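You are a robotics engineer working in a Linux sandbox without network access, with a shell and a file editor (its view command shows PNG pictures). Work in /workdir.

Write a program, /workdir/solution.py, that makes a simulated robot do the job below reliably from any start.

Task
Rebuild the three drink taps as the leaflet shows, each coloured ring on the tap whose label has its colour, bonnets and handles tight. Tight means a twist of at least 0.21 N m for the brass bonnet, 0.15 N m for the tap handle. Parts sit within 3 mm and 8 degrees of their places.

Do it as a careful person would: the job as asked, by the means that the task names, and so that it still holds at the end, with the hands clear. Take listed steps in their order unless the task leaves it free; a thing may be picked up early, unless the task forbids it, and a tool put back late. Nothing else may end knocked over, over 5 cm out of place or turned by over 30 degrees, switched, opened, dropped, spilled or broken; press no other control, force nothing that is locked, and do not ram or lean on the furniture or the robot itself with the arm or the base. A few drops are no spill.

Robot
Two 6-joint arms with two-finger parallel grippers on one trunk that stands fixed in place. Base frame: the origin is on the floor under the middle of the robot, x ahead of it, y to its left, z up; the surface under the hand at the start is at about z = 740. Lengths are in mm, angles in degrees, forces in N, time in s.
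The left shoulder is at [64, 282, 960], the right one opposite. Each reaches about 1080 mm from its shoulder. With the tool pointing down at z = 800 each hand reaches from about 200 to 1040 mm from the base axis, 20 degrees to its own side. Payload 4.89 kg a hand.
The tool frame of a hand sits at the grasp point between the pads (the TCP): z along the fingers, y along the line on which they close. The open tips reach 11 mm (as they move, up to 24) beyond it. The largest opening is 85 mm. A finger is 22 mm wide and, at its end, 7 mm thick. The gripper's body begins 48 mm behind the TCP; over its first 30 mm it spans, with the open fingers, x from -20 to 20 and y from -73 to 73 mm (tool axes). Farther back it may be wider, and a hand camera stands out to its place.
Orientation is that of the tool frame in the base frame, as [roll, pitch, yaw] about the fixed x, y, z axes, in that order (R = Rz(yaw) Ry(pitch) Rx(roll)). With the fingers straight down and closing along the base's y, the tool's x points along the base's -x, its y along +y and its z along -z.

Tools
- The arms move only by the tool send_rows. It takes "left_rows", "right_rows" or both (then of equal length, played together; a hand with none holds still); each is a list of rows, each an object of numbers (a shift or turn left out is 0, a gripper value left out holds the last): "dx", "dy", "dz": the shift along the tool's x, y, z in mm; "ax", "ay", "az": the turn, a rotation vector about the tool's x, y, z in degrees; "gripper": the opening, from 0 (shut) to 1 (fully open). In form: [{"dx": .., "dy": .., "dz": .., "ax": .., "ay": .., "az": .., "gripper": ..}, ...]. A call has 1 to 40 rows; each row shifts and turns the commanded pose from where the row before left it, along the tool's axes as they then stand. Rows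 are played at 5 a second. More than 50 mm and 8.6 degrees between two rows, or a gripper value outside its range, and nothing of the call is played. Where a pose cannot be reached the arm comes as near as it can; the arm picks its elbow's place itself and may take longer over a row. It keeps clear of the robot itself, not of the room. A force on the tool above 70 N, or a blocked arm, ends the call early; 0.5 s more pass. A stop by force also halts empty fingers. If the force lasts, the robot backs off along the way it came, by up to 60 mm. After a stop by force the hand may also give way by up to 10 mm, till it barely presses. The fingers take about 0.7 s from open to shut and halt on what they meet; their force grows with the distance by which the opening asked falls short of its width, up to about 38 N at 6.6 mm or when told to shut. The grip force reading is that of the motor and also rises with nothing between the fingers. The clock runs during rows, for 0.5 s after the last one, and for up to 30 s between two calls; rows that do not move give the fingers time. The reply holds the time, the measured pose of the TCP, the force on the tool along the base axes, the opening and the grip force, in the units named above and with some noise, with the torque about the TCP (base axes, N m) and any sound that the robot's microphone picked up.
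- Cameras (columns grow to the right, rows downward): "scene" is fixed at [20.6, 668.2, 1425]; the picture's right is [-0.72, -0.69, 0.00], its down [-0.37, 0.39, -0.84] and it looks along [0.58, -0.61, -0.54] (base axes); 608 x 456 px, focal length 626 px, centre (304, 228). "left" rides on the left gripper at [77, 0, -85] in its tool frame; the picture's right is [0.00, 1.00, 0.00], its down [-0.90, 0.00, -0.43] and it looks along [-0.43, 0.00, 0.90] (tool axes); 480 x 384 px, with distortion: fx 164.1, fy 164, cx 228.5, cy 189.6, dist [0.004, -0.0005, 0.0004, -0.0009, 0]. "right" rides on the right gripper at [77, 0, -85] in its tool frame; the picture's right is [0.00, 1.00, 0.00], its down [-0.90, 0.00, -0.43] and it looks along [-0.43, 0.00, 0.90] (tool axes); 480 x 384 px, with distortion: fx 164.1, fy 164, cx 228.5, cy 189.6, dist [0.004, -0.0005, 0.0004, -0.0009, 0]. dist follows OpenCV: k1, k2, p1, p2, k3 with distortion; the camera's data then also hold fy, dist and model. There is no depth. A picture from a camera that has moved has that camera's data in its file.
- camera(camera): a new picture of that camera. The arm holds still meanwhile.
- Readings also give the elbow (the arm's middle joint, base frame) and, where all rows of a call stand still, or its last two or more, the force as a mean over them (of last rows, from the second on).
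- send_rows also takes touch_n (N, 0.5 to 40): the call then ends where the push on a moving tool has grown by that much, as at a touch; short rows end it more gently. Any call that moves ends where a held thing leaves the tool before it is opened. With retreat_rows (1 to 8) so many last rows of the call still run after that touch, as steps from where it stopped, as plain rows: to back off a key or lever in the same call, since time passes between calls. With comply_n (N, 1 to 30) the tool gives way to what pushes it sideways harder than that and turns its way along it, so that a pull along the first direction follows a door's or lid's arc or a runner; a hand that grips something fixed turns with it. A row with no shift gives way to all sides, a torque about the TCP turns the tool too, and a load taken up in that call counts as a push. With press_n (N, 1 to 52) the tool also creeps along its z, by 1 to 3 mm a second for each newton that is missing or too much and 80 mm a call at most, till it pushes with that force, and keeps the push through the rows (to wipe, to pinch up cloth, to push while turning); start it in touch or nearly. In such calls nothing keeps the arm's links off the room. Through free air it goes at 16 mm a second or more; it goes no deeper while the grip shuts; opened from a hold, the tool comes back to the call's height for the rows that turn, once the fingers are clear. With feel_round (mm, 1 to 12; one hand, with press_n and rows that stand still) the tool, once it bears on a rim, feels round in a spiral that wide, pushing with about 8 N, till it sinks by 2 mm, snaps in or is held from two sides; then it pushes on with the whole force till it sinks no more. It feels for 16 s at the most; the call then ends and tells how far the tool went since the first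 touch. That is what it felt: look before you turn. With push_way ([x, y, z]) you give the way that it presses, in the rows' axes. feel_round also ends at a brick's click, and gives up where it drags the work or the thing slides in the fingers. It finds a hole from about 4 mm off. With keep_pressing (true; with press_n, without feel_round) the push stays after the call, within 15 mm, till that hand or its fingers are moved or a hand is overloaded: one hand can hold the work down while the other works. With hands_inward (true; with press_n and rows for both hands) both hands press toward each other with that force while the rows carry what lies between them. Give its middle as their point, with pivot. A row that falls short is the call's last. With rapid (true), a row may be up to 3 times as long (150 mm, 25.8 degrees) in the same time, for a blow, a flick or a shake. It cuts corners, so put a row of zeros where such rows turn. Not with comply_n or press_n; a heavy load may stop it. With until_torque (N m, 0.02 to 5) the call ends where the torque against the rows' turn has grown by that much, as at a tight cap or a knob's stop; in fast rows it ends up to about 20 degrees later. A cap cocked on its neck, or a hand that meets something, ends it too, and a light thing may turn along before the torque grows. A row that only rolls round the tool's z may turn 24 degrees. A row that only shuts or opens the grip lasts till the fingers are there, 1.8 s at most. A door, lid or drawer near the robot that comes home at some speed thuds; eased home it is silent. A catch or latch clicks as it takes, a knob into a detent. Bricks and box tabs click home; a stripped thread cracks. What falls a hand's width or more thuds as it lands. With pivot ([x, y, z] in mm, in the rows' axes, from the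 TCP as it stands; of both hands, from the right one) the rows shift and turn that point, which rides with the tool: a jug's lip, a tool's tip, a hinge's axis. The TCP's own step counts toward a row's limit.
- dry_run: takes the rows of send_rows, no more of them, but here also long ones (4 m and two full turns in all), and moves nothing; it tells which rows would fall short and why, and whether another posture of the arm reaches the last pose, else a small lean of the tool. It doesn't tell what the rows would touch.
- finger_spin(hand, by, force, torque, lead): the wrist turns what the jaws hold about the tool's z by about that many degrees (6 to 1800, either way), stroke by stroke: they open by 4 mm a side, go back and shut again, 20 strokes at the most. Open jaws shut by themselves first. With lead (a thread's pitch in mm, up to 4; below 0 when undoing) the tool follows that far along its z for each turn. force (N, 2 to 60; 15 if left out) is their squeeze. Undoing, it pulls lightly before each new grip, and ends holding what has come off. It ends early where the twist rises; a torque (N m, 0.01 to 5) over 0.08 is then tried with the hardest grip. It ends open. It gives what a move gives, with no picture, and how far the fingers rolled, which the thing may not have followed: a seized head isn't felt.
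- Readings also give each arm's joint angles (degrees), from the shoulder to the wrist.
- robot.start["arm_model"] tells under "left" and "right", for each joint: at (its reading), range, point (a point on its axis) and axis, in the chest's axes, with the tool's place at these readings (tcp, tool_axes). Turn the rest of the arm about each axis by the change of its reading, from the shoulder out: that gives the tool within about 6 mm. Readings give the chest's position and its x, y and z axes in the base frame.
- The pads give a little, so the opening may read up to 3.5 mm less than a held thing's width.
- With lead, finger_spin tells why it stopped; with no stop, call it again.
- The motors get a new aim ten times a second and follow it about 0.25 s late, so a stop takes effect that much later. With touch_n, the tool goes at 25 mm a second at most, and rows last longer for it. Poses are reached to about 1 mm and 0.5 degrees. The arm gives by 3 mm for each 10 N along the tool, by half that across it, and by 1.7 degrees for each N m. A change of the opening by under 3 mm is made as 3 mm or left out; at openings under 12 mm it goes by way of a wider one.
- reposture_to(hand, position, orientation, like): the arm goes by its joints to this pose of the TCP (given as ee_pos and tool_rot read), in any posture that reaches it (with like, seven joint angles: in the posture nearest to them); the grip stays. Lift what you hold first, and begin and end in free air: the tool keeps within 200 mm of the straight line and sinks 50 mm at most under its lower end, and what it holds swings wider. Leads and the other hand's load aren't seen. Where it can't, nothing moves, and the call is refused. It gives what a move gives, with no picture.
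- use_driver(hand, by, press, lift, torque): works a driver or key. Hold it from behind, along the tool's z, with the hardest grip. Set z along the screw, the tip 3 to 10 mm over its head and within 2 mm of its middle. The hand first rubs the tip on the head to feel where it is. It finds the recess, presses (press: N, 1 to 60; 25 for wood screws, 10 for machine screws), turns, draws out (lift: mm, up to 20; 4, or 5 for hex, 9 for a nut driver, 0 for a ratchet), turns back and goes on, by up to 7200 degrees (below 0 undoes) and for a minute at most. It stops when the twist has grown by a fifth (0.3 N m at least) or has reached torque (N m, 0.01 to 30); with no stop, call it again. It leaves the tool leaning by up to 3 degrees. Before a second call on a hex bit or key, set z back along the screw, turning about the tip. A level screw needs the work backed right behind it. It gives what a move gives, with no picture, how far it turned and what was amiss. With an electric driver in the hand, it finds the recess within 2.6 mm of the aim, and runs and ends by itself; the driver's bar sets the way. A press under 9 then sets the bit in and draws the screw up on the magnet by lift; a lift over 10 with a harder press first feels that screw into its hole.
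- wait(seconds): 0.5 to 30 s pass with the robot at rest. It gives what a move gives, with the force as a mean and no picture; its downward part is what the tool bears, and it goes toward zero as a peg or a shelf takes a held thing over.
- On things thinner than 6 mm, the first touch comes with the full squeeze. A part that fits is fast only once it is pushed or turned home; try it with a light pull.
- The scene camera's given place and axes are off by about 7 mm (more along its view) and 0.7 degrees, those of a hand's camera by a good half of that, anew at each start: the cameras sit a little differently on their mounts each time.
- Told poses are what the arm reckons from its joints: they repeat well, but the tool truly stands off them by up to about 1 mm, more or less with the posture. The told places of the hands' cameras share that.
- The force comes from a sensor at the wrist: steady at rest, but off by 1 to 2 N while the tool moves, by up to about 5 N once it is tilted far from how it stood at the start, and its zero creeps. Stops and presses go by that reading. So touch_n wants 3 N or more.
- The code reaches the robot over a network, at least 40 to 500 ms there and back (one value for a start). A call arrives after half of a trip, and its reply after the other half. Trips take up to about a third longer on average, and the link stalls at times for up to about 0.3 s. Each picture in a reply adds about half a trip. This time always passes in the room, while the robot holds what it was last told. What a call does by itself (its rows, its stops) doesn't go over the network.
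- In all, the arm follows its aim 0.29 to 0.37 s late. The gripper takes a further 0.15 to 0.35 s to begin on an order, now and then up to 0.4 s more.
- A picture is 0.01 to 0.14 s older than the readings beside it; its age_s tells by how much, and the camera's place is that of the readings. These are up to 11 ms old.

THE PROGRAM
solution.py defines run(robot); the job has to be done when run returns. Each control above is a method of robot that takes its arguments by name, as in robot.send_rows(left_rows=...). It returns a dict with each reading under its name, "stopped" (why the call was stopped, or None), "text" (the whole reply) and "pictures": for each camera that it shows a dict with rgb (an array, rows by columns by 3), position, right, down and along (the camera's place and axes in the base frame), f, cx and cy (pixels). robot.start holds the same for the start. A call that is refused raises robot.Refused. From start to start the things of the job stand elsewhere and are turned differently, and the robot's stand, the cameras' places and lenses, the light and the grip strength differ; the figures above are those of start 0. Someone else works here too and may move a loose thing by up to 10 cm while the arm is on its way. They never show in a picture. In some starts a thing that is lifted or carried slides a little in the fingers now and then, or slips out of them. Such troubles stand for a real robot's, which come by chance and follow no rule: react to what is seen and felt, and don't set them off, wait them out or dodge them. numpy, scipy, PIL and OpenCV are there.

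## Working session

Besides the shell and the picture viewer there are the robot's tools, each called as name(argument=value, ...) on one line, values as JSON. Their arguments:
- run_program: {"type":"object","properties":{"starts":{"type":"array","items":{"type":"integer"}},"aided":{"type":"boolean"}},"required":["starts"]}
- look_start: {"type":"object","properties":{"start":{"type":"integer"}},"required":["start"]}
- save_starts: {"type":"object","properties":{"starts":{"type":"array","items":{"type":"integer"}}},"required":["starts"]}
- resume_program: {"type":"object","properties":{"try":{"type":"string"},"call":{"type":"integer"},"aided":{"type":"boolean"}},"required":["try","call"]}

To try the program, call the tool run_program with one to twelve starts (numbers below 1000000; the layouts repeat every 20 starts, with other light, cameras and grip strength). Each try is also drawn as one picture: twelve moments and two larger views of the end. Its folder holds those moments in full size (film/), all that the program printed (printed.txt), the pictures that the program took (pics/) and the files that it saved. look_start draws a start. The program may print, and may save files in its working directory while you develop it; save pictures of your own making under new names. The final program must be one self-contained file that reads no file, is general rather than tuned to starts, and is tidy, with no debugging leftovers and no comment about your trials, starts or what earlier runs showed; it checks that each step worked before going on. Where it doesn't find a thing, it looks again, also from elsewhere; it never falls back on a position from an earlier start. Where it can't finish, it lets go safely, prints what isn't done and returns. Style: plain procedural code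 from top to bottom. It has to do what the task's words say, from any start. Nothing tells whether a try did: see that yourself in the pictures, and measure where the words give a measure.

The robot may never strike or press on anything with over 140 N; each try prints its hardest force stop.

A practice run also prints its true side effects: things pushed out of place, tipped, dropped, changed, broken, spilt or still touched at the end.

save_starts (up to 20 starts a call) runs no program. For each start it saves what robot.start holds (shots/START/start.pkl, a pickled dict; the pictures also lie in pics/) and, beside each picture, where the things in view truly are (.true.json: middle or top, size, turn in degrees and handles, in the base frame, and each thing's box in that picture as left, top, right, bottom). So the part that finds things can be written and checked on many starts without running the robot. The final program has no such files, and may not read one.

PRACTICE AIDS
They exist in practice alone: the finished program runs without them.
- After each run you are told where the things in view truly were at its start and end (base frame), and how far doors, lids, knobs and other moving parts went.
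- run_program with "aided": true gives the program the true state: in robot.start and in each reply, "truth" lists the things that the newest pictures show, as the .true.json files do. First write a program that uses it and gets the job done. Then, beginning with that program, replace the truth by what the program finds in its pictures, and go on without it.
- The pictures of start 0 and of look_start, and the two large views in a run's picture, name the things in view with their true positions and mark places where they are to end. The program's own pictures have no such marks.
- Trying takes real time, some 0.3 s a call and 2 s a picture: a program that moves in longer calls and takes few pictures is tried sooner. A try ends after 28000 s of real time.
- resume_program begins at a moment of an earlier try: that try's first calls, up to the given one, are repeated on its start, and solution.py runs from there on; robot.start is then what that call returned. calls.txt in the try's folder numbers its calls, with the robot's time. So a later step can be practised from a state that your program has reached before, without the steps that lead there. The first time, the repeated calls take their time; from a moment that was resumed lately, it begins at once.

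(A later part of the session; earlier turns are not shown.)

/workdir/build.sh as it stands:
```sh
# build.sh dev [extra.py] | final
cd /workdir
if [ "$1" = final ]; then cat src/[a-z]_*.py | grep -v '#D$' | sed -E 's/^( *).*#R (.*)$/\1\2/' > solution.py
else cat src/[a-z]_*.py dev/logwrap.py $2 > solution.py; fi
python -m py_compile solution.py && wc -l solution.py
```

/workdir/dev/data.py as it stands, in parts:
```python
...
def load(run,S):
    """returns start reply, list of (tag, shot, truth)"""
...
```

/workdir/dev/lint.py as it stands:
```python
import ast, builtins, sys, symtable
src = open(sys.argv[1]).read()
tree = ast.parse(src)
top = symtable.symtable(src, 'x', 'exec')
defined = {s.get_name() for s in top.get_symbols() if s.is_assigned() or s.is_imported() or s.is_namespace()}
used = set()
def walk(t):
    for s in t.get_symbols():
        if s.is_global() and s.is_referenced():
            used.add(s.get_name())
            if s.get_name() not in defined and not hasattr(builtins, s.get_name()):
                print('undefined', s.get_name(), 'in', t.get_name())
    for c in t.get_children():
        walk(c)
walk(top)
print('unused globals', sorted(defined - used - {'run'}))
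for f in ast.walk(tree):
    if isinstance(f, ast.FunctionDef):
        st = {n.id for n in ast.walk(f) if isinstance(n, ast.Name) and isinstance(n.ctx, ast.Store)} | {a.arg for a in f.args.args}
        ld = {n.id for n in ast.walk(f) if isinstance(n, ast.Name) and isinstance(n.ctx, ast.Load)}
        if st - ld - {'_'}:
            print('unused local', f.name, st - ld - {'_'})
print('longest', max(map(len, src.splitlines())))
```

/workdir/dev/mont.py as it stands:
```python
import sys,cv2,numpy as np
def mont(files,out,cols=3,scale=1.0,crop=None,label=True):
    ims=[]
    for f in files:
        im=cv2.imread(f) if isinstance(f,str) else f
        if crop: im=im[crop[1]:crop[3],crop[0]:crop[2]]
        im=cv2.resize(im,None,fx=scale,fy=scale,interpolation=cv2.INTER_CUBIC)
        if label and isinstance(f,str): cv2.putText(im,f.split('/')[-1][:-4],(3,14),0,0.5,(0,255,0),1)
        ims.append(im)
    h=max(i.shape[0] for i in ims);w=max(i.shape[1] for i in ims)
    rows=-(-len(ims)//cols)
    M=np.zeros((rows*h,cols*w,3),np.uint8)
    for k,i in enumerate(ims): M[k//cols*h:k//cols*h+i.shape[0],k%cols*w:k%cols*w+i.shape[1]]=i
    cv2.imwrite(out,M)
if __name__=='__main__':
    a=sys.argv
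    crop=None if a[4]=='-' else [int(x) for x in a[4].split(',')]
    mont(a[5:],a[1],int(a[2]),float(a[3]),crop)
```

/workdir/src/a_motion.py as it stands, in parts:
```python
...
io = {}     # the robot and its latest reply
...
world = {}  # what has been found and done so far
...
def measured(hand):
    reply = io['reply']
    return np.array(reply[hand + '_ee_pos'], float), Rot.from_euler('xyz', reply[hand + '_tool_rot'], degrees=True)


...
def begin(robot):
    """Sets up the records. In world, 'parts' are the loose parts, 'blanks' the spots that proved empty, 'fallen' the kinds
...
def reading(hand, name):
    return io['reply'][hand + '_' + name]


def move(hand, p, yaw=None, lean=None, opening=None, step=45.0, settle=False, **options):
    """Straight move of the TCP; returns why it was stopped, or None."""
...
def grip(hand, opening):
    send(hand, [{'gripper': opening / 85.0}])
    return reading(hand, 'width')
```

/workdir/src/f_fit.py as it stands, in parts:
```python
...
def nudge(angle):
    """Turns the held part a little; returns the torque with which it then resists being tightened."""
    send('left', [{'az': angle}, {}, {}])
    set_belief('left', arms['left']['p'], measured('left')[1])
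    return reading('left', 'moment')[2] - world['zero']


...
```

```bash
cd /workdir; sh build.sh final; cp solution.py v/solution_047.py; python dev/lint.py solution.py; for s in 517 526; do echo "# $s"; grep -E "== (bonnet|handle)|calib|head again|felt|stroke|ODD|curve|turned|missed|LOST|SOUND" runs/046_start$s/log.txt | sed -E 's/^\[[0-9]+\|([0-9]+)\|[0-9]+s\]//; s/ +/ /g; s/stopped in row.*/STOP/; s/([0-9]\.[0-9])[0-9]+/\1/g; s/[][,]//g' | awk '/stroke/{printf "s(%.0f,%.0fN,z%.0f%s) ", sqrt($3*$3+$4*$4), sqrt($7*$7+$8*$8), $5, ($10=="STOP"?"!":""); next} /==/{printf "\n"} {printf "%s;", $0}'; echo; done
```

```text
1372 solution.py
unused globals []
longest 129
# 517
 calibrated 590.0 50.0 262.3  0.8  -0.0 -0.1 -0.0 2.9 2.6 -15.2; right calibrated 590.2 50.2 262.3 0.8 -0.4 -0.4 -0.1 0.1 -0.7 -4.0; felt 3  0.3 -1.5 0.4  -0.9 0.0 0.6 STOP;
 == bonnet 0;s(0,13N,z874) s(4,4N,z870)  ODD pulled;s(0,3N,z868) s(1,1N,z865!)  curve 0.3 0.5 ; turned 1092;
 == bonnet 1;s(2,10N,z874) s(3,2N,z869)  ODD pulled;s(0,1N,z868) s(0,1N,z865!)  curve 0.3 0.3; turned 1090;
 == bonnet 2;s(5,3N,z876!)  ODD pulled;s(0,2N,z869) s(0,2N,z866) s(0,2N,z864) s(1,3N,z863!)  curve on 0.0 0.0 0.0 0.0;s(1,2N,z862!)  curve 0.3 0.3 0.3 0.2 0.3 0.3 0.3 0.5 ; turned 1137; felt 3 -0.0 1.6 0.3  -1.0 -1.0 0.3 STOP; felt 3 -1.8 -0.5 0.3  0.2 -0.6 -0.1 STOP; felt 3 -1.1 0.2 0.9  -0.5 -0.2 0.2 STOP;
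 == handle 0;s(5,1N,z967)  ODD pulled;s(0,0N,z961) s(1,0N,z959) s(0,1N,z957) s(1,0N,z955!)  curve on 0.1 0.1 0.1 0.2 0.2 0.2;s(1,1N,z955!)  curve 0.2 0.3 0.3; turned 1486;
 == handle 1;s(5,1N,z968)  ODD pulled;s(0,1N,z961) s(0,1N,z959) s(0,1N,z957) s(1,1N,z956!)  curve 0.1 0.1 0.2 0.2 0.2 0.3; turned 1474;
 == handle 2;s(11,2N,z966)  ODD pulled; head again 591.8 50.9 261.6 0.9;s(1,2N,z961) s(0,1N,z959) s(0,1N,z957) s(1,1N,z956!)  curve 0.1 0.2 0.2 0.3 0.3 0.3; turned 1489;
# 526
 calibrated 627.1 -7.2 257.0 0.7 -0.1 0.2 -0.0 -1.7 0.6 -2.3; right calibrated 627.5 -7.3 257.1  0.7 -0.0 0.3 0.3 -3.2 -0.1 0.5;
 == bonnet 0;s(2,12N,z876) s(5,9N,z870)  ODD pulled; head again 630.2 -5. 255.8 0.9;s(0,3N,z868) s(1,2N,z868!)  curve 0.0 0.0 0.0 0.0 0.1 0.3 0.4; turned 1110;
 == bonnet 1;s(2,16N,z875) s(6,8N,z868)  ODD pulled; head again 623.7 -4.6 255.8 0.9;s(0,1N,z866) s(1,3N,z864!)  curve 0.2 0.3 0.5; turned 1097;
 == bonnet 2;s(1,12N,z874) s(3,2N,z870)  ODD pulled;s(1,2N,z868) s(1,1N,z866!)  curve  0.3 0.3 0.2 0.1 0.1 -0.1 0.3 0.5; turned 1120;
 == handle 0;s(4,1N,z967)  ODD pulled;s(1,2N,z961) s(1,5N,z960) s(1,5N,z957) s(2,2N,z956!)  curve on 0.0 0.0 0.0 0.1 0.1 0.1 0.0 0.1 0.1 0.1 0.1 0.1 0.1 0.1 0.1 0.1 0.1 0.1 0.1 0.1 0.1 0.1 0.1 0.2;s(3,2N,z956!)  curve 0.2 0.2 0.4; turned 1485;
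 == handle 1; felt 3 -3.8 1.5 0.7  -0.8 0.1 1.5 STOP;s(6,3N,z967)  ODD pulled; head again 621.9 -3.8 255.1 0.9;s(1,2N,z961) s(0,1N,z961) s(0,1N,z960) s(1,0N,z959!)  curve 0.1 0.1 0.2 0.3 0.3; turned 1480;
 == handle 2;s(10,1N,z966)  ODD pulled;s(2,6N,z961) s(4,4N,z959!)  ODD pulled;s(1,0N,z957) s(1,0N,z955) s(1,1N,z955!)  curve 0.1 0.1 0.2 0.2 0.2 0.3; turned 1477;
```

run_program(starts=[500,501,502,503,504,505,506,507,508,509])

```text
start 500: the program ran to its end; ended at 1062 s after 535 calls; force stops 0; side effects: none; picture: runs/047_start500/film.png
truly, at the start (base frame, mm): tap head middle [653.0, 103.0, 796.0], turned -86.0 degrees; tap lever middle [584.0, 330.0, 777.0], turned -81.0 degrees; nylon bush middle [580.0, -323.0, 744.0], turned -110.0 degrees; blue ring middle [441.0, 145.0, 747.0], turned 56.0 degrees; tap lever middle [643.0, 340.0, 777.0], turned -81.0 degrees; nylon bush middle [714.0, -236.0, 744.0], turned 24.0 degrees; red ring middle [688.0, -85.0, 747.0], turned -43.0 degrees; tap lever middle [703.0, 349.0, 777.0], turned -81.0 degrees; nylon bush middle [530.0, 78.0, 744.0], turned -54.0 degrees; yellow ring middle [598.0, -109.0, 747.0], turned 36.0 degrees; brass bonnet middle [529.0, -66.0, 750.0], turned -173.0 degrees; tap handle middle [575.0, 389.0, 810.0], turned 99.0 degrees; brass bonnet middle [720.0, -292.0, 750.0], turned 48.0 degrees; tap handle middle [634.0, 399.0, 810.0], turned 99.0 degrees; brass bonnet middle [542.0, -137.0, 750.0], turned -3.0 degrees; tap handle middle [693.0, 409.0, 810.0], turned 99.0 degrees
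truly, at the end (base frame, mm): tap head middle [652.0, 103.0, 796.0], turned -87.0 degrees; blue ring middle [627.0, 192.0, 872.0], turned 61.0 degrees; red ring middle [632.0, 102.0, 872.0], turned -132.0 degrees; yellow ring middle [638.0, 13.0, 872.0], turned 39.0 degrees; brass bonnet middle [627.0, 192.0, 854.0], turned -173.0 degrees; tap handle middle [627.0, 192.0, 925.0], turned -19.0 degrees; brass bonnet middle [638.0, 12.0, 854.0], turned 51.0 degrees; tap handle middle [632.0, 102.0, 925.0], turned -29.0 degrees; brass bonnet middle [632.0, 102.0, 854.0], turned -8.0 degrees; tap handle middle [638.0, 12.0, 925.0], turned -43.0 degrees; catch cup middle [515.0, 660.0, 769.0], turned -90.0 degrees; thumb nut middle [515.0, 740.0, 747.0], turned 90.0 degrees; grind collar middle [595.0, 705.0, 755.0], turned 90.0 degrees; drying rack middle [639.0, 369.0, 758.0], turned -81.0 degrees

start 501: the program ran to its end; ended at 777 s after 363 calls; force stops 0; side effects: none; picture: runs/047_start501/film.png
truly, at the start (base frame, mm): tap head middle [584.0, 62.0, 796.0], turned -13.0 degrees; tap lever middle [675.0, 244.0, 777.0], turned -74.0 degrees; nylon bush middle [823.0, 7.0, 744.0], turned 172.0 degrees; blue ring middle [594.0, -376.0, 747.0], turned -20.0 degrees; tap lever middle [732.0, 261.0, 777.0], turned -74.0 degrees; nylon bush middle [771.0, -279.0, 744.0], turned 47.0 degrees; red ring middle [557.0, -227.0, 747.0], turned -128.0 degrees; tap lever middle [790.0, 278.0, 777.0], turned -74.0 degrees; nylon bush middle [717.0, -239.0, 744.0], turned 24.0 degrees; yellow ring middle [584.0, -110.0, 747.0], turned 57.0 degrees; brass bonnet middle [501.0, -303.0, 750.0], turned -174.0 degrees; tap handle middle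 [658.0, 302.0, 810.0], turned 106.0 degrees; brass bonnet middle [721.0, -102.0, 750.0], turned 36.0 degrees; tap handle middle [716.0, 319.0, 810.0], turned 106.0 degrees; brass bonnet middle [805.0, -87.0, 750.0], turned 65.0 degrees; tap handle middle [773.0, 335.0, 810.0], turned 106.0 degrees
truly, at the end (base frame, mm): tap head middle [584.0, 62.0, 796.0], turned -13.0 degrees; tap lever middle [493.0, 63.0, 861.0], turned 168.0 degrees; nylon bush middle [493.0, 63.0, 856.0], turned 174.0 degrees; blue ring middle [594.0, -376.0, 747.0], turned -20.0 degrees; tap lever middle [580.0, 42.0, 861.0], turned 167.0 degrees; nylon bush middle [665.0, -28.0, 756.0], turned -9.0 degrees; red ring middle [557.0, -227.0, 747.0], turned -128.0 degrees; tap lever middle [668.0, 22.0, 861.0], turned 164.0 degrees; nylon bush middle [580.0, 42.0, 856.0], turned 26.0 degrees; yellow ring middle [584.0, -110.0, 747.0], turned 57.0 degrees; brass bonnet middle [501.0, -303.0, 750.0], turned -174.0 degrees; tap handle middle [658.0, 302.0, 810.0], turned 106.0 degrees; brass bonnet middle [721.0, -102.0, 750.0], turned 36.0 degrees; tap handle middle [716.0, 319.0, 810.0], turned 106.0 degrees; brass bonnet middle [805.0, -87.0, 750.0], turned 65.0 degrees; tap handle middle [773.0, 335.0, 810.0], turned 106.0 degrees
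Stopped: no bush was found. Not done: bush on tap 3, bonnet on tap 1, bonnet on tap 2, bonnet on tap 3, ring on tap 1, ring on tap 2, ring on tap 3, handle on tap 1, handle on tap 2, handle on tap 3.

start 502: the program ran to its end; ended at 980 s after 524 calls; force stops 0; side effects: none; picture: runs/047_start502/film.png
truly, at the start (base frame, mm): tap head middle [635.0, -20.0, 796.0], turned -78.0 degrees; tap lever middle [622.0, 333.0, 777.0], turned -122.0 degrees; nylon bush middle [473.0, 204.0, 744.0], turned -179.0 degrees; blue ring middle [479.0, 29.0, 747.0], turned 59.0 degrees; tap lever middle [673.0, 301.0, 777.0], turned -122.0 degrees; nylon bush middle [701.0, -319.0, 744.0], turned -59.0 degrees; red ring middle [523.0, -288.0, 747.0], turned 30.0 degrees; tap lever middle [724.0, 268.0, 777.0], turned -122.0 degrees; nylon bush middle [631.0, -258.0, 744.0], turned -102.0 degrees; yellow ring middle [736.0, -217.0, 747.0], turned 78.0 degrees; brass bonnet middle [377.0, -8.0, 750.0], turned -176.0 degrees; tap handle middle [655.0, 383.0, 810.0], turned 58.0 degrees; brass bonnet middle [478.0, -129.0, 750.0], turned 6.0 degrees; tap handle middle [705.0, 351.0, 810.0], turned 58.0 degrees; brass bonnet middle [379.0, -89.0, 750.0], turned 178.0 degrees; tap handle middle [756.0, 319.0, 810.0], turned 58.0 degrees
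truly, at the end (base frame, mm): tap head middle [635.0, -20.0, 796.0], turned -78.0 degrees; blue ring middle [596.0, 63.0, 872.0], turned 61.0 degrees; red ring middle [615.0, -25.0, 872.0], turned 31.0 degrees; yellow ring middle [634.0, -112.0, 872.0], turned 81.0 degrees; brass bonnet middle [596.0, 64.0, 854.0], turned 176.0 degrees; tap handle middle [596.0, 63.0, 925.0], turned -31.0 degrees; brass bonnet middle [634.0, -112.0, 854.0], turned 0.0 degrees; tap handle middle [615.0, -25.0, 925.0], turned -19.0 degrees; brass bonnet middle [615.0, -24.0, 854.0], turned 167.0 degrees; tap handle middle [634.0, -112.0, 925.0], turned -18.0 degrees; catch cup middle [515.0, 610.0, 769.0], turned -90.0 degrees; grind collar middle [595.0, 655.0, 755.0], turned 90.0 degrees

start 503: the program ran to its end; ended at 1148 s after 589 calls; force stops 0; side effects: none; picture: runs/047_start503/film.png
truly, at the start (base frame, mm): tap head middle [493.0, -48.0, 796.0], turned -175.0 degrees; tap lever middle [624.0, 250.0, 777.0], turned -73.0 degrees; nylon bush middle [674.0, 39.0, 744.0], turned 163.0 degrees; blue ring middle [640.0, -283.0, 747.0], turned 84.0 degrees; tap lever middle [681.0, 268.0, 777.0], turned -73.0 degrees; nylon bush middle [724.0, -2.0, 744.0], turned -68.0 degrees; red ring middle [568.0, -284.0, 747.0], turned -140.0 degrees; tap lever middle [739.0, 285.0, 777.0], turned -73.0 degrees; nylon bush middle [713.0, -178.0, 744.0], turned 53.0 degrees; yellow ring middle [690.0, -282.0, 747.0], turned 123.0 degrees; brass bonnet middle [600.0, -208.0, 750.0], turned -104.0 degrees; tap handle middle [606.0, 308.0, 810.0], turned 107.0 degrees; brass bonnet middle [652.0, -349.0, 750.0], turned -94.0 degrees; tap handle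 middle [664.0, 325.0, 810.0], turned 107.0 degrees; brass bonnet middle [465.0, -325.0, 750.0], turned 21.0 degrees; tap handle middle [721.0, 343.0, 810.0], turned 107.0 degrees
truly, at the end (base frame, mm): tap head middle [493.0, -48.0, 796.0], turned -174.0 degrees; blue ring middle [581.0, -19.0, 872.0], turned 164.0 degrees; red ring middle [491.0, -28.0, 872.0], turned 122.0 degrees; tap lever middle [401.0, -37.0, 861.0], turned 179.0 degrees; yellow ring middle [401.0, -37.0, 872.0], turned 124.0 degrees; brass bonnet middle [580.0, -19.0, 854.0], turned -61.0 degrees; tap handle middle [581.0, -19.0, 925.0], turned -122.0 degrees; brass bonnet middle [401.0, -37.0, 854.0], turned -107.0 degrees; tap handle middle [491.0, -28.0, 925.0], turned -115.0 degrees; brass bonnet middle [491.0, -28.0, 854.0], turned 7.0 degrees; tap handle middle [401.0, -37.0, 925.0], turned -129.0 degrees

start 504: the program ran to its end; ended at 942 s after 512 calls; force stops 0; side effects: none; picture: runs/047_start504/film.png
truly, at the start (base frame, mm): tap head middle [591.0, 26.0, 796.0], turned 79.0 degrees; tap lever middle [479.0, 277.0, 777.0], turned -112.0 degrees; nylon bush middle [447.0, 123.0, 744.0], turned -179.0 degrees; blue ring middle [639.0, -165.0, 747.0], turned 17.0 degrees; tap lever middle [534.0, 254.0, 777.0], turned -112.0 degrees; nylon bush middle [584.0, -257.0, 744.0], turned 81.0 degrees; red ring middle [431.0, -109.0, 747.0], turned -113.0 degrees; tap lever middle [590.0, 232.0, 777.0], turned -112.0 degrees; nylon bush middle [799.0, 73.0, 744.0], turned 88.0 degrees; yellow ring middle [701.0, -167.0, 747.0], turned 2.0 degrees; brass bonnet middle [360.0, -143.0, 750.0], turned 81.0 degrees; tap handle middle [502.0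, 333.0, 810.0], turned 68.0 degrees; brass bonnet middle [519.0, -229.0, 750.0], turned 150.0 degrees; tap handle middle [557.0, 310.0, 810.0], turned 68.0 degrees; brass bonnet middle [522.0, -287.0, 750.0], turned 151.0 degrees; tap handle middle [613.0, 287.0, 810.0], turned 68.0 degrees
truly, at the end (base frame, mm): tap head middle [591.0, 26.0, 796.0], turned 79.0 degrees; blue ring middle [594.0, -66.0, 872.0], turned -78.0 degrees; red ring middle [611.0, 22.0, 872.0], turned 80.0 degrees; tap lever middle [628.0, 111.0, 861.0], turned -106.0 degrees; yellow ring middle [628.0, 111.0, 872.0], turned 5.0 degrees; brass bonnet middle [594.0, -66.0, 854.0], turned 73.0 degrees; tap handle middle [594.0, -66.0, 925.0], turned 142.0 degrees; brass bonnet middle [611.0, 22.0, 854.0], turned 91.0 degrees; tap handle middle [611.0, 22.0, 925.0], turned 135.0 degrees; brass bonnet middle [628.0, 111.0, 854.0], turned 152.0 degrees; tap handle middle [628.0, 111.0, 925.0], turned 137.0 degrees; catch cup middle [515.0, 610.0, 769.0], turned -90.0 degrees; thumb nut middle [515.0, 690.0, 747.0], turned 90.0 degrees; grind collar middle [595.0, 655.0, 755.0], turned 90.0 degrees; drying rack middle [546.0, 282.0, 758.0], turned -112.0 degrees

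start 505: the program ran to its end; ended at 1483 s after 666 calls; force stops 0; side effects: none; picture: runs/047_start505/film.png
truly, at the start (base frame, mm): tap head middle [594.0, 61.0, 796.0], turned -92.0 degrees; tap lever middle [600.0, 312.0, 777.0], turned -88.0 degrees; nylon bush middle [374.0, 6.0, 744.0], turned -81.0 degrees; blue ring middle [394.0, -68.0, 747.0], turned 84.0 degrees; tap lever middle [660.0, 314.0, 777.0], turned -88.0 degrees; nylon bush middle [530.0, -136.0, 744.0], turned 149.0 degrees; red ring middle [620.0, -192.0, 747.0], turned 149.0 degrees; tap lever middle [720.0, 315.0, 777.0], turned -88.0 degrees; nylon bush middle [742.0, -15.0, 744.0], turned 49.0 degrees; yellow ring middle [727.0, -386.0, 747.0], turned 100.0 degrees; brass bonnet middle [384.0, -301.0, 750.0], turned 53.0 degrees; tap handle middle [598.0, 372.0, 810.0], turned 92.0 degrees; brass bonnet middle [441.0, 17.0, 750.0], turned -97.0 degrees; tap handle middle [658.0, 374.0, 810.0], turned 92.0 degrees; brass bonnet middle [722.0, -283.0, 750.0], turned -159.0 degrees; tap handle middle [718.0, 375.0, 810.0], turned 92.0 degrees
truly, at the end (base frame, mm): tap head middle [593.0, 61.0, 796.0], turned -92.0 degrees; blue ring middle [575.0, 152.0, 872.0], turned 86.0 degrees; red ring middle [573.0, 62.0, 872.0], turned 140.0 degrees; yellow ring middle [570.0, -28.0, 872.0], turned 110.0 degrees; brass bonnet middle [575.0, 152.0, 854.0], turned -111.0 degrees; tap handle middle [575.0, 152.0, 925.0], turned -31.0 degrees; brass bonnet middle [570.0, -28.0, 854.0], turned 177.0 degrees; tap handle middle [573.0, 62.0, 925.0], turned -46.0 degrees; brass bonnet middle [573.0, 62.0, 854.0], turned -165.0 degrees; tap handle middle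 [570.0, -28.0, 925.0], turned -38.0 degrees

start 506: the program ran to its end; ended at 1141 s after 583 calls; force stops 0; side effects: none; picture: runs/047_start506/film.png
truly, at the start (base frame, mm): tap head middle [647.0, -12.0, 796.0], turned -103.0 degrees; tap lever middle [562.0, 228.0, 777.0], turned -69.0 degrees; nylon bush middle [734.0, -216.0, 744.0], turned 95.0 degrees; blue ring middle [471.0, -268.0, 747.0], turned 113.0 degrees; tap lever middle [619.0, 250.0, 777.0], turned -69.0 degrees; nylon bush middle [389.0, -158.0, 744.0], turned -107.0 degrees; red ring middle [480.0, -73.0, 747.0], turned 61.0 degrees; tap lever middle [675.0, 271.0, 777.0], turned -69.0 degrees; nylon bush middle [451.0, -149.0, 744.0], turned 68.0 degrees; yellow ring middle [369.0, -99.0, 747.0], turned -131.0 degrees; brass bonnet middle [648.0, -307.0, 750.0], turned 37.0 degrees; tap handle middle [541.0, 285.0, 810.0], turned 111.0 degrees; brass bonnet middle [665.0, -396.0, 750.0], turned 110.0 degrees; tap handle middle [597.0, 306.0, 810.0], turned 111.0 degrees; brass bonnet middle [556.0, -296.0, 750.0], turned -68.0 degrees; tap handle middle [653.0, 327.0, 810.0], turned 111.0 degrees
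truly, at the end (base frame, mm): tap head middle [646.0, -12.0, 796.0], turned -103.0 degrees; blue ring middle [647.0, 81.0, 872.0], turned 115.0 degrees; red ring middle [627.0, -7.0, 872.0], turned 60.0 degrees; tap lever middle [606.0, -95.0, 861.0], turned -111.0 degrees; yellow ring middle [606.0, -95.0, 872.0], turned -132.0 degrees; brass bonnet middle [627.0, -7.0, 854.0], turned 27.0 degrees; tap handle middle [647.0, 81.0, 925.0], turned -51.0 degrees; brass bonnet middle [607.0, -95.0, 854.0], turned 106.0 degrees; tap handle middle [627.0, -7.0, 925.0], turned -46.0 degrees; brass bonnet middle [647.0, 81.0, 854.0], turned -70.0 degrees; tap handle middle [606.0, -95.0, 925.0], turned -48.0 degrees; grind collar middle [595.0, 605.0, 755.0], turned 90.0 degrees

start 507: the program ran to its end; ended at 1057 s after 522 calls; force stops 0; side effects: none; picture: runs/047_start507/film.png
truly, at the start (base frame, mm): tap head middle [604.0, 55.0, 796.0], turned -72.0 degrees; tap lever middle [535.0, 331.0, 777.0], turned -109.0 degrees; nylon bush middle [673.0, -205.0, 744.0], turned 149.0 degrees; blue ring middle [594.0, -200.0, 747.0], turned 58.0 degrees; tap lever middle [592.0, 311.0, 777.0], turned -109.0 degrees; nylon bush middle [431.0, 48.0, 744.0], turned -125.0 degrees; red ring middle [726.0, -270.0, 747.0], turned -158.0 degrees; tap lever middle [649.0, 292.0, 777.0], turned -109.0 degrees; nylon bush middle [681.0, -149.0, 744.0], turned 110.0 degrees; yellow ring middle [534.0, -277.0, 747.0], turned -178.0 degrees; brass bonnet middle [397.0, -258.0, 750.0], turned 137.0 degrees; tap handle middle [555.0, 387.0, 810.0], turned 71.0 degrees; brass bonnet middle [478.0, -291.0, 750.0], turned 21.0 degrees; tap handle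 middle [611.0, 368.0, 810.0], turned 71.0 degrees; brass bonnet middle [537.0, -339.0, 750.0], turned -11.0 degrees; tap handle middle [668.0, 348.0, 810.0], turned 71.0 degrees
truly, at the end (base frame, mm): tap head middle [603.0, 55.0, 796.0], turned -73.0 degrees; blue ring middle [556.0, 135.0, 872.0], turned 67.0 degrees; red ring middle [583.0, 50.0, 872.0], turned -161.0 degrees; tap lever middle [611.0, -37.0, 861.0], turned -73.0 degrees; yellow ring middle [610.0, -37.0, 872.0], turned -172.0 degrees; brass bonnet middle [557.0, 135.0, 854.0], turned 141.0 degrees; tap handle middle [557.0, 135.0, 925.0], turned -10.0 degrees; brass bonnet middle [584.0, 49.0, 854.0], turned 14.0 degrees; tap handle middle [584.0, 49.0, 925.0], turned -9.0 degrees; brass bonnet middle [611.0, -37.0, 854.0], turned -10.0 degrees; tap handle middle [611.0, -37.0, 925.0], turned -23.0 degrees; catch cup middle [515.0, 610.0, 769.0], turned -90.0 degrees; grind collar middle [595.0, 655.0, 755.0], turned 90.0 degrees; drying rack middle [602.0, 339.0, 758.0], turned -109.0 degrees

start 508: the program ran to its end; ended at 1042 s after 544 calls; force stops 0; side effects: none; picture: runs/047_start508/film.png
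truly, at the start (base frame, mm): tap head middle [531.0, 35.0, 796.0], turned 12.0 degrees; tap lever middle [530.0, 274.0, 777.0], turned -115.0 degrees; nylon bush middle [715.0, -246.0, 744.0], turned -43.0 degrees; blue ring middle [533.0, -114.0, 747.0], turned 23.0 degrees; tap lever middle [585.0, 248.0, 777.0], turned -115.0 degrees; nylon bush middle [634.0, -253.0, 744.0], turned -90.0 degrees; red ring middle [641.0, -116.0, 747.0], turned -79.0 degrees; tap lever middle [639.0, 223.0, 777.0], turned -115.0 degrees; nylon bush middle [581.0, -153.0, 744.0], turned 118.0 degrees; yellow ring middle [613.0, -207.0, 747.0], turned -42.0 degrees; brass bonnet middle [488.0, -309.0, 750.0], turned -121.0 degrees; tap handle middle [556.0, 328.0, 810.0], turned 65.0 degrees; brass bonnet middle [650.0, -423.0, 750.0], turned 155.0 degrees; tap handle middle [610.0, 303.0, 810.0], turned 65.0 degrees; brass bonnet middle [434.0, -192.0, 750.0], turned 27.0 degrees; tap handle middle [664.0, 277.0, 810.0], turned 65.0 degrees
truly, at the end (base frame, mm): tap head middle [530.0, 35.0, 796.0], turned 12.0 degrees; blue ring middle [447.0, -4.0, 872.0], turned 25.0 degrees; red ring middle [535.0, 16.0, 872.0], turned -78.0 degrees; yellow ring middle [623.0, 35.0, 872.0], turned -41.0 degrees; brass bonnet middle [535.0, 16.0, 854.0], turned -128.0 degrees; tap handle middle [447.0, -3.0, 925.0], turned 74.0 degrees; brass bonnet middle [623.0, 35.0, 854.0], turned 143.0 degrees; tap handle middle [535.0, 16.0, 925.0], turned 63.0 degrees; brass bonnet middle [447.0, -3.0, 854.0], turned 18.0 degrees; tap handle middle [623.0, 35.0, 925.0], turned 68.0 degrees; catch cup middle [515.0, 560.0, 769.0], turned -90.0 degrees; grind collar middle [595.0, 605.0, 755.0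], turned 90.0 degrees; ring burr middle [590.0, 705.0, 754.0], turned -90.0 degrees

start 509: the program ran to its end; ended at 1034 s after 545 calls; force stops 0; side effects: none; picture: runs/047_start509/film.png
truly, at the start (base frame, mm): tap head middle [642.0, 84.0, 796.0], turned -100.0 degrees; tap lever middle [654.0, 315.0, 777.0], turned -90.0 degrees; nylon bush middle [615.0, -145.0, 744.0], turned -165.0 degrees; blue ring middle [479.0, -87.0, 747.0], turned -105.0 degrees; tap lever middle [714.0, 315.0, 777.0], turned -90.0 degrees; nylon bush middle [681.0, -239.0, 744.0], turned 140.0 degrees; red ring middle [676.0, -287.0, 747.0], turned 117.0 degrees; tap lever middle [774.0, 315.0, 777.0], turned -90.0 degrees; nylon bush middle [721.0, -136.0, 744.0], turned -78.0 degrees; yellow ring middle [481.0, -18.0, 747.0], turned 151.0 degrees; brass bonnet middle [430.0, 128.0, 750.0], turned -114.0 degrees; tap handle middle [654.0, 375.0, 810.0], turned 90.0 degrees; brass bonnet middle [525.0, -182.0, 750.0], turned -3.0 degrees; tap handle middle [714.0, 375.0, 810.0], turned 90.0 degrees; brass bonnet middle [396.0, 12.0, 750.0], turned -92.0 degrees; tap handle middle [774.0, 375.0, 810.0], turned 90.0 degrees
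truly, at the end (base frame, mm): tap head middle [642.0, 84.0, 796.0], turned -100.0 degrees; blue ring middle [638.0, 177.0, 872.0], turned -105.0 degrees; red ring middle [622.0, 88.0, 872.0], turned 124.0 degrees; yellow ring middle [606.0, -1.0, 872.0], turned 155.0 degrees; brass bonnet middle [638.0, 176.0, 854.0], turned -120.0 degrees; tap handle middle [637.0, 177.0, 925.0], turned -46.0 degrees; brass bonnet middle [606.0, -1.0, 854.0], turned 2.0 degrees; tap handle middle [622.0, 88.0, 925.0], turned -38.0 degrees; brass bonnet middle [622.0, 88.0, 854.0], turned -83.0 degrees; tap handle middle [606.0, -1.0, 925.0], turned -55.0 degrees
```

```bash
cd /workdir/dev && cat > t41.py <<'EOF'
# the levers' turn against the head once their handles are on, and the twist left after the turn back
import pickle,glob,re,numpy as np
w=lambda a:(a+90)%180-90
allv=[]
for p in sorted(glob.glob('/workdir/runs/0[234]*/log.pkl')):
    log=pickle.load(open(p,'rb')); out={}; backs=[]
    for n,kw,r in log:
        if n=='note' and kw[0].startswith('back'): backs.append(float(kw[0].split()[1]))
        tr=r.get('truth') if n!='note' else None
        if not tr or not backs: continue
        head=[t for t in tr if t['name']=='tap head']
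        hs=[t for t in tr if t['name']=='tap handle' and abs(t['centre'][2]-925)<1.5]
        for t in tr:
            if head and t['name']=='tap lever' and any(np.hypot(*(np.array(h['centre'][:2])-t['centre'][:2]))<5 for h in hs):
                out[round(t['centre'][0]/30),round(t['centre'][1]/30)]=(w(t['yaw']-head[0]['yaw']),t['tilt'])
    if backs: print(p[14:26],backs,list(out.values()))
EOF
python t41.py | tail -42; grep -l "nudge(-8" ../runs/*/solution.py | head -1
cd /workdir; python - <<'EOF'
import sys,glob,json; sys.path.insert(0,'dev')
import cv2,numpy as np
from mont import mont
fs=sorted(glob.glob('runs/047_start501/pics/*.png')); print([f.split('/')[-1][:-4] for f in fs[-48:-24]])
EOF
```

```text
028_start211 [-0.18, -0.19, -0.19] [(-5.0, 0), (-7.0, 0), (-4.0, 0)]
031_start124 [-0.2, -0.22, -0.17] [(-1.0, 0), (-3.0, 0), (-4.0, 0)]
031_start135 [0.0, -0.01, -0.23] [(1.0, 0), (-3.0, 0), (-7.0, 0)]
033_start215 [-0.23, -0.02, -0.2] [(-6.0, 0), (-2.0, 0), (-8.0, 0)]
033_start216 [-0.22, -0.03, -0.17] [(-2.0, 0), (-4.0, 0), (-5.0, 0)]
033_start217 [-0.19, -0.18, -0.23] [(-2.0, 0), (-5.0, 0), (-6.0, 0)]
033_start218 [-0.02, -0.2, 0.01] [(-3.0, 0), (-8.0, 0), (2.0, 0)]
033_start219 [-0.18, -0.15, -0.23] [(-4.0, 0), (-3.0, 0), (-8.0, 0)]
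033_start220 [-0.15, -0.04, -0.24] [(-2.0, 0), (3.0, 0), (-6.0, 0)]
033_start221 [-0.23, -0.21, -0.16] [(-7.0, 0), (-2.0, 0), (-8.0, 0)]
033_start222 [-0.2, -0.23, -0.04] [(-8.0, 0), (-1.0, 0), (-3.0, 0)]
033_start223 [-0.15, -0.15, -0.18] [(-6.0, 0), (-3.0, 0), (-5.0, 0)]
033_start224 [-0.18, -0.01, -0.11] [(-7.0, 0), (4.0, 0), (-8.0, 0)]
033_start225 [-0.02, -0.21, -0.03] [(-7.0, 0)]
033_start226 [-0.05, -0.04, -0.02] [(-7.0, 0), (1.0, 0), (-3.0, 0)]
034_start229 [-0.02, -0.02, -0.26] [(-8.0, 0), (-9.0, 0), (-10.0, 0)]
035_start214 [-0.02, -0.23, -0.22] [(-7.0, 0), (-7.0, 0), (-10.0, 0)]
035_start227 [-0.22, -0.19, -0.2] [(-2.0, 0), (-5.0, 0), (-10.0, 0)]
035_start228 [-0.01, 0.01, -0.18] [(4.0, 0), (-1.0, 0), (-6.0, 0)]
035_start230 [-0.03, -0.22, -0.23] [(0.0, 0), (-8.0, 0), (-7.0, 0)]
035_start231 [-0.18, -0.23, -0.16] [(-5.0, 0), (-6.0, 0), (-3.0, 0)]
035_start232 [-0.22, -0.23, -0.19] [(-8.0, 0), (-1.0, 0), (-5.0, 0)]
035_start233 [-0.18, -0.03, -0.02] [(-2.0, 0), (-5.0, 0), (-4.0, 0)]
035_start234 [-0.18, -0.19, -0.24] [(0.0, 0), (-8.0, 0), (-6.0, 0)]
035_start247 [-0.2, -0.03, -0.19] [(-1.0, 0), (2.0, 0), (-5.0, 0)]
035_start248 [-0.04, -0.16, -0.21] [(-2.0, 0), (-8.0, 0), (-8.0, 0), (-1.0, 0)]
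035_start253 [-0.03, -0.18, -0.02] [(-3.0, 0)]
035_start254 [-0.19, -0.02, -0.17] [(1.0, 0), (-4.0, 0), (-6.0, 0)]
037_start304 [-0.18, -0.23, -0.21] [(-4.0, 0), (-3.0, 0)]
037_start309 [-0.01, -0.02, -0.18] [(-2.0, 0), (2.0, 0), (-6.0, 0)]
037_start311 [-0.17, -0.17, -0.21] [(-5.0, 0), (-5.0, 0)]
042_start420 [-0.01, -0.14, -0.2] []
042_start423 [-0.14, -0.17, -0.21] []
042_start424 [-0.02, -0.2, -0.21] []
042_start425 [-0.03, -0.02, -0.04] []
042_start428 [-0.19, -0.04, -0.19] []
042_start430 [-0.2, -0.27, -0.22] []
042_start432 [-0.2, -0.18, -0.21] []
042_start434 [-0.26, -0.01, -0.12] []
045_start517 [-0.17, -0.04, -0.21] [(-6.0, 0), (-5.0, 0), (-5.0, 0)]
046_start517 [-0.21, -0.19, -0.01] [(-4.0, 0), (-2.0, 0), (-2.0, 0)]
046_start526 [-0.11, -0.24, -0.18] [(-4.0, 0), (-7.0, 0), (-7.0, 0)]
../runs/026_start132/solution.py
['287_left', '289_left', '293_right', '295_right', '297_right', '300_left', '302_left', '304_left', '307_left', '309_left', '311_left', '314_right', '316_right', '318_right', '322_left', '324_left', '326_left', '328_left', '332_right', '345_right', '347_right', '352_left', '354_left', '356_left']
```

```bash
cd /workdir/dev && for i in 1 2 3 4 5 6 7 8; do echo "x$i: $(head -2 x$i.py | cut -c1-150 | tr '\n' '|')"; done; grep -ln "arm_model" *.py; grep -nE "back|curve|stroke" ../runs/046_start526/log.txt | tail -18 | grep -E "back|curve" | cut -c1-120; python - <<'EOF'
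import pickle
log=pickle.load(open('/workdir/runs/046_start526/log.pkl','rb'))
calls=[(n,kw,r) for n,kw,r in log[1:] if n!='note']
i=[k for k,(n,kw,r) in enumerate(calls) if kw.get('left_rows')==[{'az':-8.0},{},{}]]
print(i,len(calls))
for k in range(i[1]-7,i[1]+2): n,kw,r=calls[k]; print(k+1,r['time_s'],str(kw)[:50],r['left_tool_rot'][2],r['left_moment'][2],r['left_ee_pos'],r['left_finger_force'])
EOF
tail -1 ../runs/046_start526/calls.txt; cat x6.py | head -30
```

```text
x1: def tr(tag):|    picture('left'); T=io['robot'].truth; p=measured('left')[0]|
x2: def tr(tag):|    picture('left'); T=io['robot'].truth; p=measured('left')[0]|
x3: def main(robot):|    begin(robot); world.update({'idle twist':0}, parts=[], safe=935)|
x4: def true_of(kind,near):|    ts=[t for t in io['robot'].truth if kind in t['name']]|
x5: def main(robot):|    begin(robot); survey()|
x6: def main(robot):|    begin(robot); first=True|
x7: def main(robot):|    real_run(robot)|
x8: def main(robot):|    begin(robot); survey()|
x1.py
x2.py
166:[538|704|1036s] curve [0.28 0.29 0.42]
168:[539|707|1037s] back -0.11
184:[597|781|1161s] curve [0.18 0.19 0.28 0.3  0.34]
186:[598|784|1162s] back -0.24
203:[664|867|1296s] curve [0.13 0.15 0.2  0.23 0.25 0.33]
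205:[665|870|1297s] back -0.18
[538, 597, 664] 669
591 1149.1 {'left_rows': [{'gripper': 0.0}]} -38.0 0.03 [622.4, -4.2, 959.3] 36.7
592 1153.2 {'left_rows': [{'az': 22.0}, {'az': 22.0}, {'az':  26.0 -0.16 [622.7, -4.3, 958.8] 36.9
593 1154.7 {'left_rows': [{'az': 4.0}, {}, {}]} 23.8 0.2 [622.7, -4.3, 958.8] 36.8
594 1156.2 {'left_rows': [{'az': 4.0}, {}, {}]} 19.9 0.21 [622.7, -4.3, 958.8] 36.7
595 1157.7 {'left_rows': [{'az': 4.0}, {}, {}]} 15.8 0.3 [622.7, -4.3, 958.8] 37.3
596 1159.2 {'left_rows': [{'az': 4.0}, {}, {}]} 12.0 0.32 [622.7, -4.3, 958.8] 37.4
597 1160.7 {'left_rows': [{'az': 4.0}, {}, {}]} 7.9 0.36 [622.7, -4.3, 958.8] 36.5
598 1162.2 {'left_rows': [{'az': -8.0}, {}, {}]} 15.0 -0.22 [622.7, -4.3, 958.8] 37.1
599 1163.7 {'left_rows': [{'gripper': 0.5647058823529412}]} 15.0 0.0 [622.7, -4.3, 958.8] 0.1
669 1305.7 s send_rows
def main(robot):
    begin(robot); first=True
    for hand in ('left','right'):
        other='right' if hand=='left' else 'left'
        park(other); travel(hand,(520,-100),935,heading(hand,(520,-100)))
        p0=arms[hand]['p'].copy(); R=tool_rotation(arms[hand]['yaw'])
        for x in (280,320,360,400,860,900,940):
            line=''
            for y in range(-480,481,80):
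                d=R.inv().apply(np.array([x,y,935.])-p0); 
                rows=[dict(dx=float(d[0]),dy=float(d[1]),dz=float(d[2])),dict(dz=170.0)]
                r=robot.robot.dry_run(**{hand+'_rows':rows})
                if first or (x==280 and y==-320): print({k:v for k,v in r.items() if k!='pictures'}); first=False
                line+=' .' if 'short' not in r['text'] or 'no row' in r['text'].lower() else ' X'
                log(hand,x,y,r['text'][:300].replace('\n',' '))
            print(hand,x,line)
```

```bash
cd /workdir && python - <<'EOF'
import pickle,json,numpy as np
log=pickle.load(open('runs/046_start526/log.pkl','rb'))
m=json.dumps(log[0][2]['arm_model'],default=lambda a:np.asarray(a).tolist())
open('dev/x13.py','w').write('''# what turning back does to the lever and the handle
MODEL=%s
def main(robot):
    robot.start=dict(robot.start,arm_model=MODEL); begin(robot); at=measured('left')[0][:2]; world['zero']=0.02
    move('right',(at[0]-30,at[1]-270,1080),0,settle=True)
    def state(tag,t):
        tr=io['robot'].camera(camera='right')['truth']
        g=lambda n:[x['yaw'] for x in tr if x['name']==n and (n=='tap head' or np.hypot(*(np.array(x['centre'][:2])-at))<6)]
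        log('S',tag,'tcp',round(reading('left','tool_rot')[2],1),'T',round(t,2),'handle',g('tap handle'),'lever',g('tap lever'),'bonnet',g('brass bonnet'),'head',g('tap head'))
    state(0,nudge(0.0))
    for a in [-2.0]*12+[3.0]*10+[-3.0]*4: state(a,nudge(a))
    grip('left',48); state('open',nudge(0.0))
''' % m)
EOF
sh build.sh dev dev/x13.py
```

```text
1455 solution.py
```

resume_program(try="046_start526", call=597, aided=true)

```text
start 526: the program crashed; ended at 1161 s after 0 calls; force stops 0; side effects: tp handle1 is still touched; picture: runs/048_start526/film.png
truly, at the start (base frame, mm): tap head middle [647.0, -12.0, 796.0], turned -103.0 degrees; tap lever middle [562.0, 229.0, 777.0], turned -69.0 degrees; nylon bush middle [735.0, -216.0, 744.0], turned 95.0 degrees; blue ring middle [471.0, -267.0, 747.0], turned 113.0 degrees; tap lever middle [618.0, 250.0, 777.0], turned -69.0 degrees; nylon bush middle [389.0, -158.0, 744.0], turned -107.0 degrees; red ring middle [480.0, -72.0, 747.0], turned 61.0 degrees; tap lever middle [674.0, 272.0, 777.0], turned -69.0 degrees; nylon bush middle [451.0, -149.0, 744.0], turned 68.0 degrees; yellow ring middle [369.0, -99.0, 747.0], turned -131.0 degrees; brass bonnet middle [648.0, -307.0, 750.0], turned 37.0 degrees; tap handle middle [541.0, 285.0, 810.0], turned 111.0 degrees; brass bonnet middle [665.0, -396.0, 750.0], turned 110.0 degrees; tap handle middle [597.0, 306.0, 810.0], turned 111.0 degrees; brass bonnet middle [557.0, -296.0, 750.0], turned -68.0 degrees; tap handle middle [653.0, 328.0, 810.0], turned 111.0 degrees
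truly, at the end (base frame, mm): tap head middle [642.0, -10.0, 796.0], turned -105.0 degrees; tap lever middle [646.0, 83.0, 861.0], turned -111.0 degrees; blue ring middle [646.0, 82.0, 872.0], turned 111.0 degrees; tap lever middle [623.0, -5.0, 861.0], turned -114.0 degrees; nylon bush middle [646.0, 83.0, 856.0], turned -114.0 degrees; red ring middle [623.0, -4.0, 872.0], turned 59.0 degrees; tap lever middle [600.0, -91.0, 860.0], turned -105.0 degrees; nylon bush middle [623.0, -5.0, 856.0], turned -2.0 degrees; yellow ring middle [599.0, -91.0, 872.0], turned -129.0 degrees; brass bonnet middle [623.0, -5.0, 854.0], turned 20.0 degrees; tap handle middle [646.0, 83.0, 925.0], turned -38.0 degrees; brass bonnet middle [600.0, -92.0, 854.0], turned 107.0 degrees; tap handle middle [623.0, -5.0, 925.0], turned -55.0 degrees; brass bonnet middle [646.0, 82.0, 854.0], turned -73.0 degrees; tap handle middle [653.0, 328.0, 810.0], turned 111.0 degrees; tap leaflet middle [873.0, -135.0, 873.0], turned -90.0 degrees
ceback (most recent call last):
  File "<frozen runpy>", line 203, in _run_module_as_main
  File "<frozen runpy>", line 88, in _run_code
          ~~~~~~~~~~~~~~^^^^^^^^^^^^^^^
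  File "<frozen runpy>", line 294, in run_path
  File "<frozen runpy>", line 98, in _run_module_code
  File "<frozen runpy>", line 88, in _run_code
  File "solution.py", line 1445, in <module>
    MODEL={"left": {"at": [12.02, 12.12, 0.0, 81.98, 94.05, 90.01, 12.06], "range": [[-170.0, 170.0], [-95.0, 112.0], [0.0, 0.0], [2.0, 164.0], [-66.0, 273.0], [-170.0, 170.0], [-175.0, 175.0]], "point": [[60.0, 420.0, 0.0], [31.3, 285.0, 0.0], [31.3, 285.0, 0.0], [145.9, 394.6, 415.5], [528.3, 313.1, 387.5], [501.8, 188.9, 387.5], [599.5, 168.1, 287.4]], "axis": [[0.0, 0.0, -1.0], [0.2083, 0.9781, 0.0], [0.0, 0.0, 0.0], [0.2083, 0.9781, 0.0], [-0.2083, -0.9781, 0.0], [0.9781, -0.2083, -0.001], [0.0009, -0.0004, 1.0]], "slides": [false, false, false, false, false, false, false], "tcp": [599.4, 168.2, 145.3], "tool_axes": [[-1.0, -0.0007, 0.0009], [-0.0007, 1.0, 0.0004], [-0.0009, 0.0004, -1.0]]}, "right": {"at": [-13.02, -3.85, 0.0, 98.4, 94.64, 90.11, -13.12], "range": [[-170.0, 170.0], [-95.0, 112.0], [0.0, 0.0], [2.0, 164.0], [-66.0, 273.0], [-170.0, 170.0], [-175.0, 175.0]], "point": [[60.0, -420.0, 0.0], [91.1, -285.6, 0.0], [91.1, -285.6, 0.0], [33.8, -406.8, 424.0], [414.5, -494.8, 393.0], [443.1, -371.1, 393.0], [540.7, -393.8, 293.1]], "axis": [[0.0, 0.0, 1.0], [0.2253, 0.9743, 0.0], [0.0, 0.0, 0.0], [0.2253, 0.9743, 0.0], [-0.2253, -0.9743, 0.0], [-0.9743, 0.2253, -0.0017], [0.0012, -0.0022, -1.0]], "slides": [false, false, false, false, false, false, false], "tcp": [540.8, -394.1, 151.1], "tool_axes": [[-1.0, -0.0018, -0.0012], [-0.0018, 1.0, -0.0022], [0.0012, -0.0022, -1.0]]}}
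                                                                                                                                                                                                                                                                                                                                                                                                                                                                                                                                                        ^^^^^
NameError: name 'false' is not defined. Did you mean: 'False'?
```

```bash
cd /workdir && cp v/solution_047.py solution.py; d=$(ls -d runs/048*); cat $d/printed.txt | tail -5; sed -E 's/^\[[^]]*\] S //; s/[][]//g; s/\.0\b//g' $d/log.txt
```

```text
  File "<frozen runpy>", line 88, in _run_code
  File "solution.py", line 1445, in <module>
    MODEL={"left": {"at": [12.02, 12.12, 0.0, 81.98, 94.05, 90.01, 12.06], "range": [[-170.0, 170.0], [-95.0, 112.0], [0.0, 0.0], [2.0, 164.0], [-66.0, 273.0], [-170.0, 170.0], [-175.0, 175.0]], "point": [[60.0, 420.0, 0.0], [31.3, 285.0, 0.0], [31.3, 285.0, 0.0], [145.9, 394.6, 415.5], [528.3, 313.1, 387.5], [501.8, 188.9, 387.5], [599.5, 168.1, 287.4]], "axis": [[0.0, 0.0, -1.0], [0.2083, 0.9781, 0.0], [0.0, 0.0, 0.0], [0.2083, 0.9781, 0.0], [-0.2083, -0.9781, 0.0], [0.9781, -0.2083, -0.001], [0.0009, -0.0004, 1.0]], "slides": [false, false, false, false, false, false, false], "tcp": [599.4, 168.2, 145.3], "tool_axes": [[-1.0, -0.0007, 0.0009], [-0.0007, 1.0, 0.0004], [-0.0009, 0.0004, -1.0]]}, "right": {"at": [-13.02, -3.85, 0.0, 98.4, 94.64, 90.11, -13.12], "range": [[-170.0, 170.0], [-95.0, 112.0], [0.0, 0.0], [2.0, 164.0], [-66.0, 273.0], [-170.0, 170.0], [-175.0, 175.0]], "point": [[60.0, -420.0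, 0.0], [91.1, -285.6, 0.0], [91.1, -285.6, 0.0], [33.8, -406.8, 424.0], [414.5, -494.8, 393.0], [443.1, -371.1, 393.0], [540.7, -393.8, 293.1]], "axis": [[0.0, 0.0, 1.0], [0.2253, 0.9743, 0.0], [0.0, 0.0, 0.0], [0.2253, 0.9743, 0.0], [-0.2253, -0.9743, 0.0], [-0.9743, 0.2253, -0.0017], [0.0012, -0.0022, -1.0]], "slides": [false, false, false, false, false, false, false], "tcp": [540.8, -394.1, 151.1], "tool_axes": [[-1.0, -0.0018, -0.0012], [-0.0018, 1.0, -0.0022], [0.0012, -0.0022, -1.0]]}}
                                                                                                                                                                                                                                                                                                                                                                                                                                                                                                                                                        ^^^^^
NameError: name 'false' is not defined. Did you mean: 'False'?sed: can't read runs/048_start526/log.txt: No such file or directory
```

```bash
cd /workdir && sed -i 's/false/False/g' dev/x13.py && sh build.sh dev dev/x13.py
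```

```text
1455 solution.py
```

resume_program(try="046_start526", call=597, aided=true)

```text
start 526: the program ran to its end; ended at 1219 s after 58 calls; force stops 0; side effects: none; picture: runs/049_start526/film.png
truly, at the start (base frame, mm): tap head middle [647.0, -12.0, 796.0], turned -103.0 degrees; tap lever middle [562.0, 229.0, 777.0], turned -69.0 degrees; nylon bush middle [735.0, -216.0, 744.0], turned 95.0 degrees; blue ring middle [471.0, -267.0, 747.0], turned 113.0 degrees; tap lever middle [618.0, 250.0, 777.0], turned -69.0 degrees; nylon bush middle [389.0, -158.0, 744.0], turned -107.0 degrees; red ring middle [480.0, -72.0, 747.0], turned 61.0 degrees; tap lever middle [674.0, 272.0, 777.0], turned -69.0 degrees; nylon bush middle [451.0, -149.0, 744.0], turned 68.0 degrees; yellow ring middle [369.0, -99.0, 747.0], turned -131.0 degrees; brass bonnet middle [648.0, -307.0, 750.0], turned 37.0 degrees; tap handle middle [541.0, 285.0, 810.0], turned 111.0 degrees; brass bonnet middle [665.0, -396.0, 750.0], turned 110.0 degrees; tap handle middle [597.0, 306.0, 810.0], turned 111.0 degrees; brass bonnet middle [557.0, -296.0, 750.0], turned -68.0 degrees; tap handle middle [653.0, 328.0, 810.0], turned 111.0 degrees
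truly, at the end (base frame, mm): tap head middle [642.0, -10.0, 796.0], turned -105.0 degrees; blue ring middle [646.0, 82.0, 872.0], turned 111.0 degrees; red ring middle [623.0, -4.0, 872.0], turned 59.0 degrees; tap lever middle [600.0, -91.0, 860.0], turned -105.0 degrees; yellow ring middle [599.0, -91.0, 872.0], turned -129.0 degrees; brass bonnet middle [623.0, -5.0, 854.0], turned 21.0 degrees; tap handle middle [646.0, 83.0, 925.0], turned -35.0 degrees; brass bonnet middle [600.0, -92.0, 854.0], turned 107.0 degrees; tap handle middle [623.0, -5.0, 925.0], turned -50.0 degrees; brass bonnet middle [646.0, 82.0, 854.0], turned -73.0 degrees; tap handle middle [653.0, 328.0, 810.0], turned 111.0 degrees; tap leaflet middle [873.0, -135.0, 873.0], turned -90.0 degrees; drying rack middle [608.0, 278.0, 758.0], turned -69.0 degrees
```

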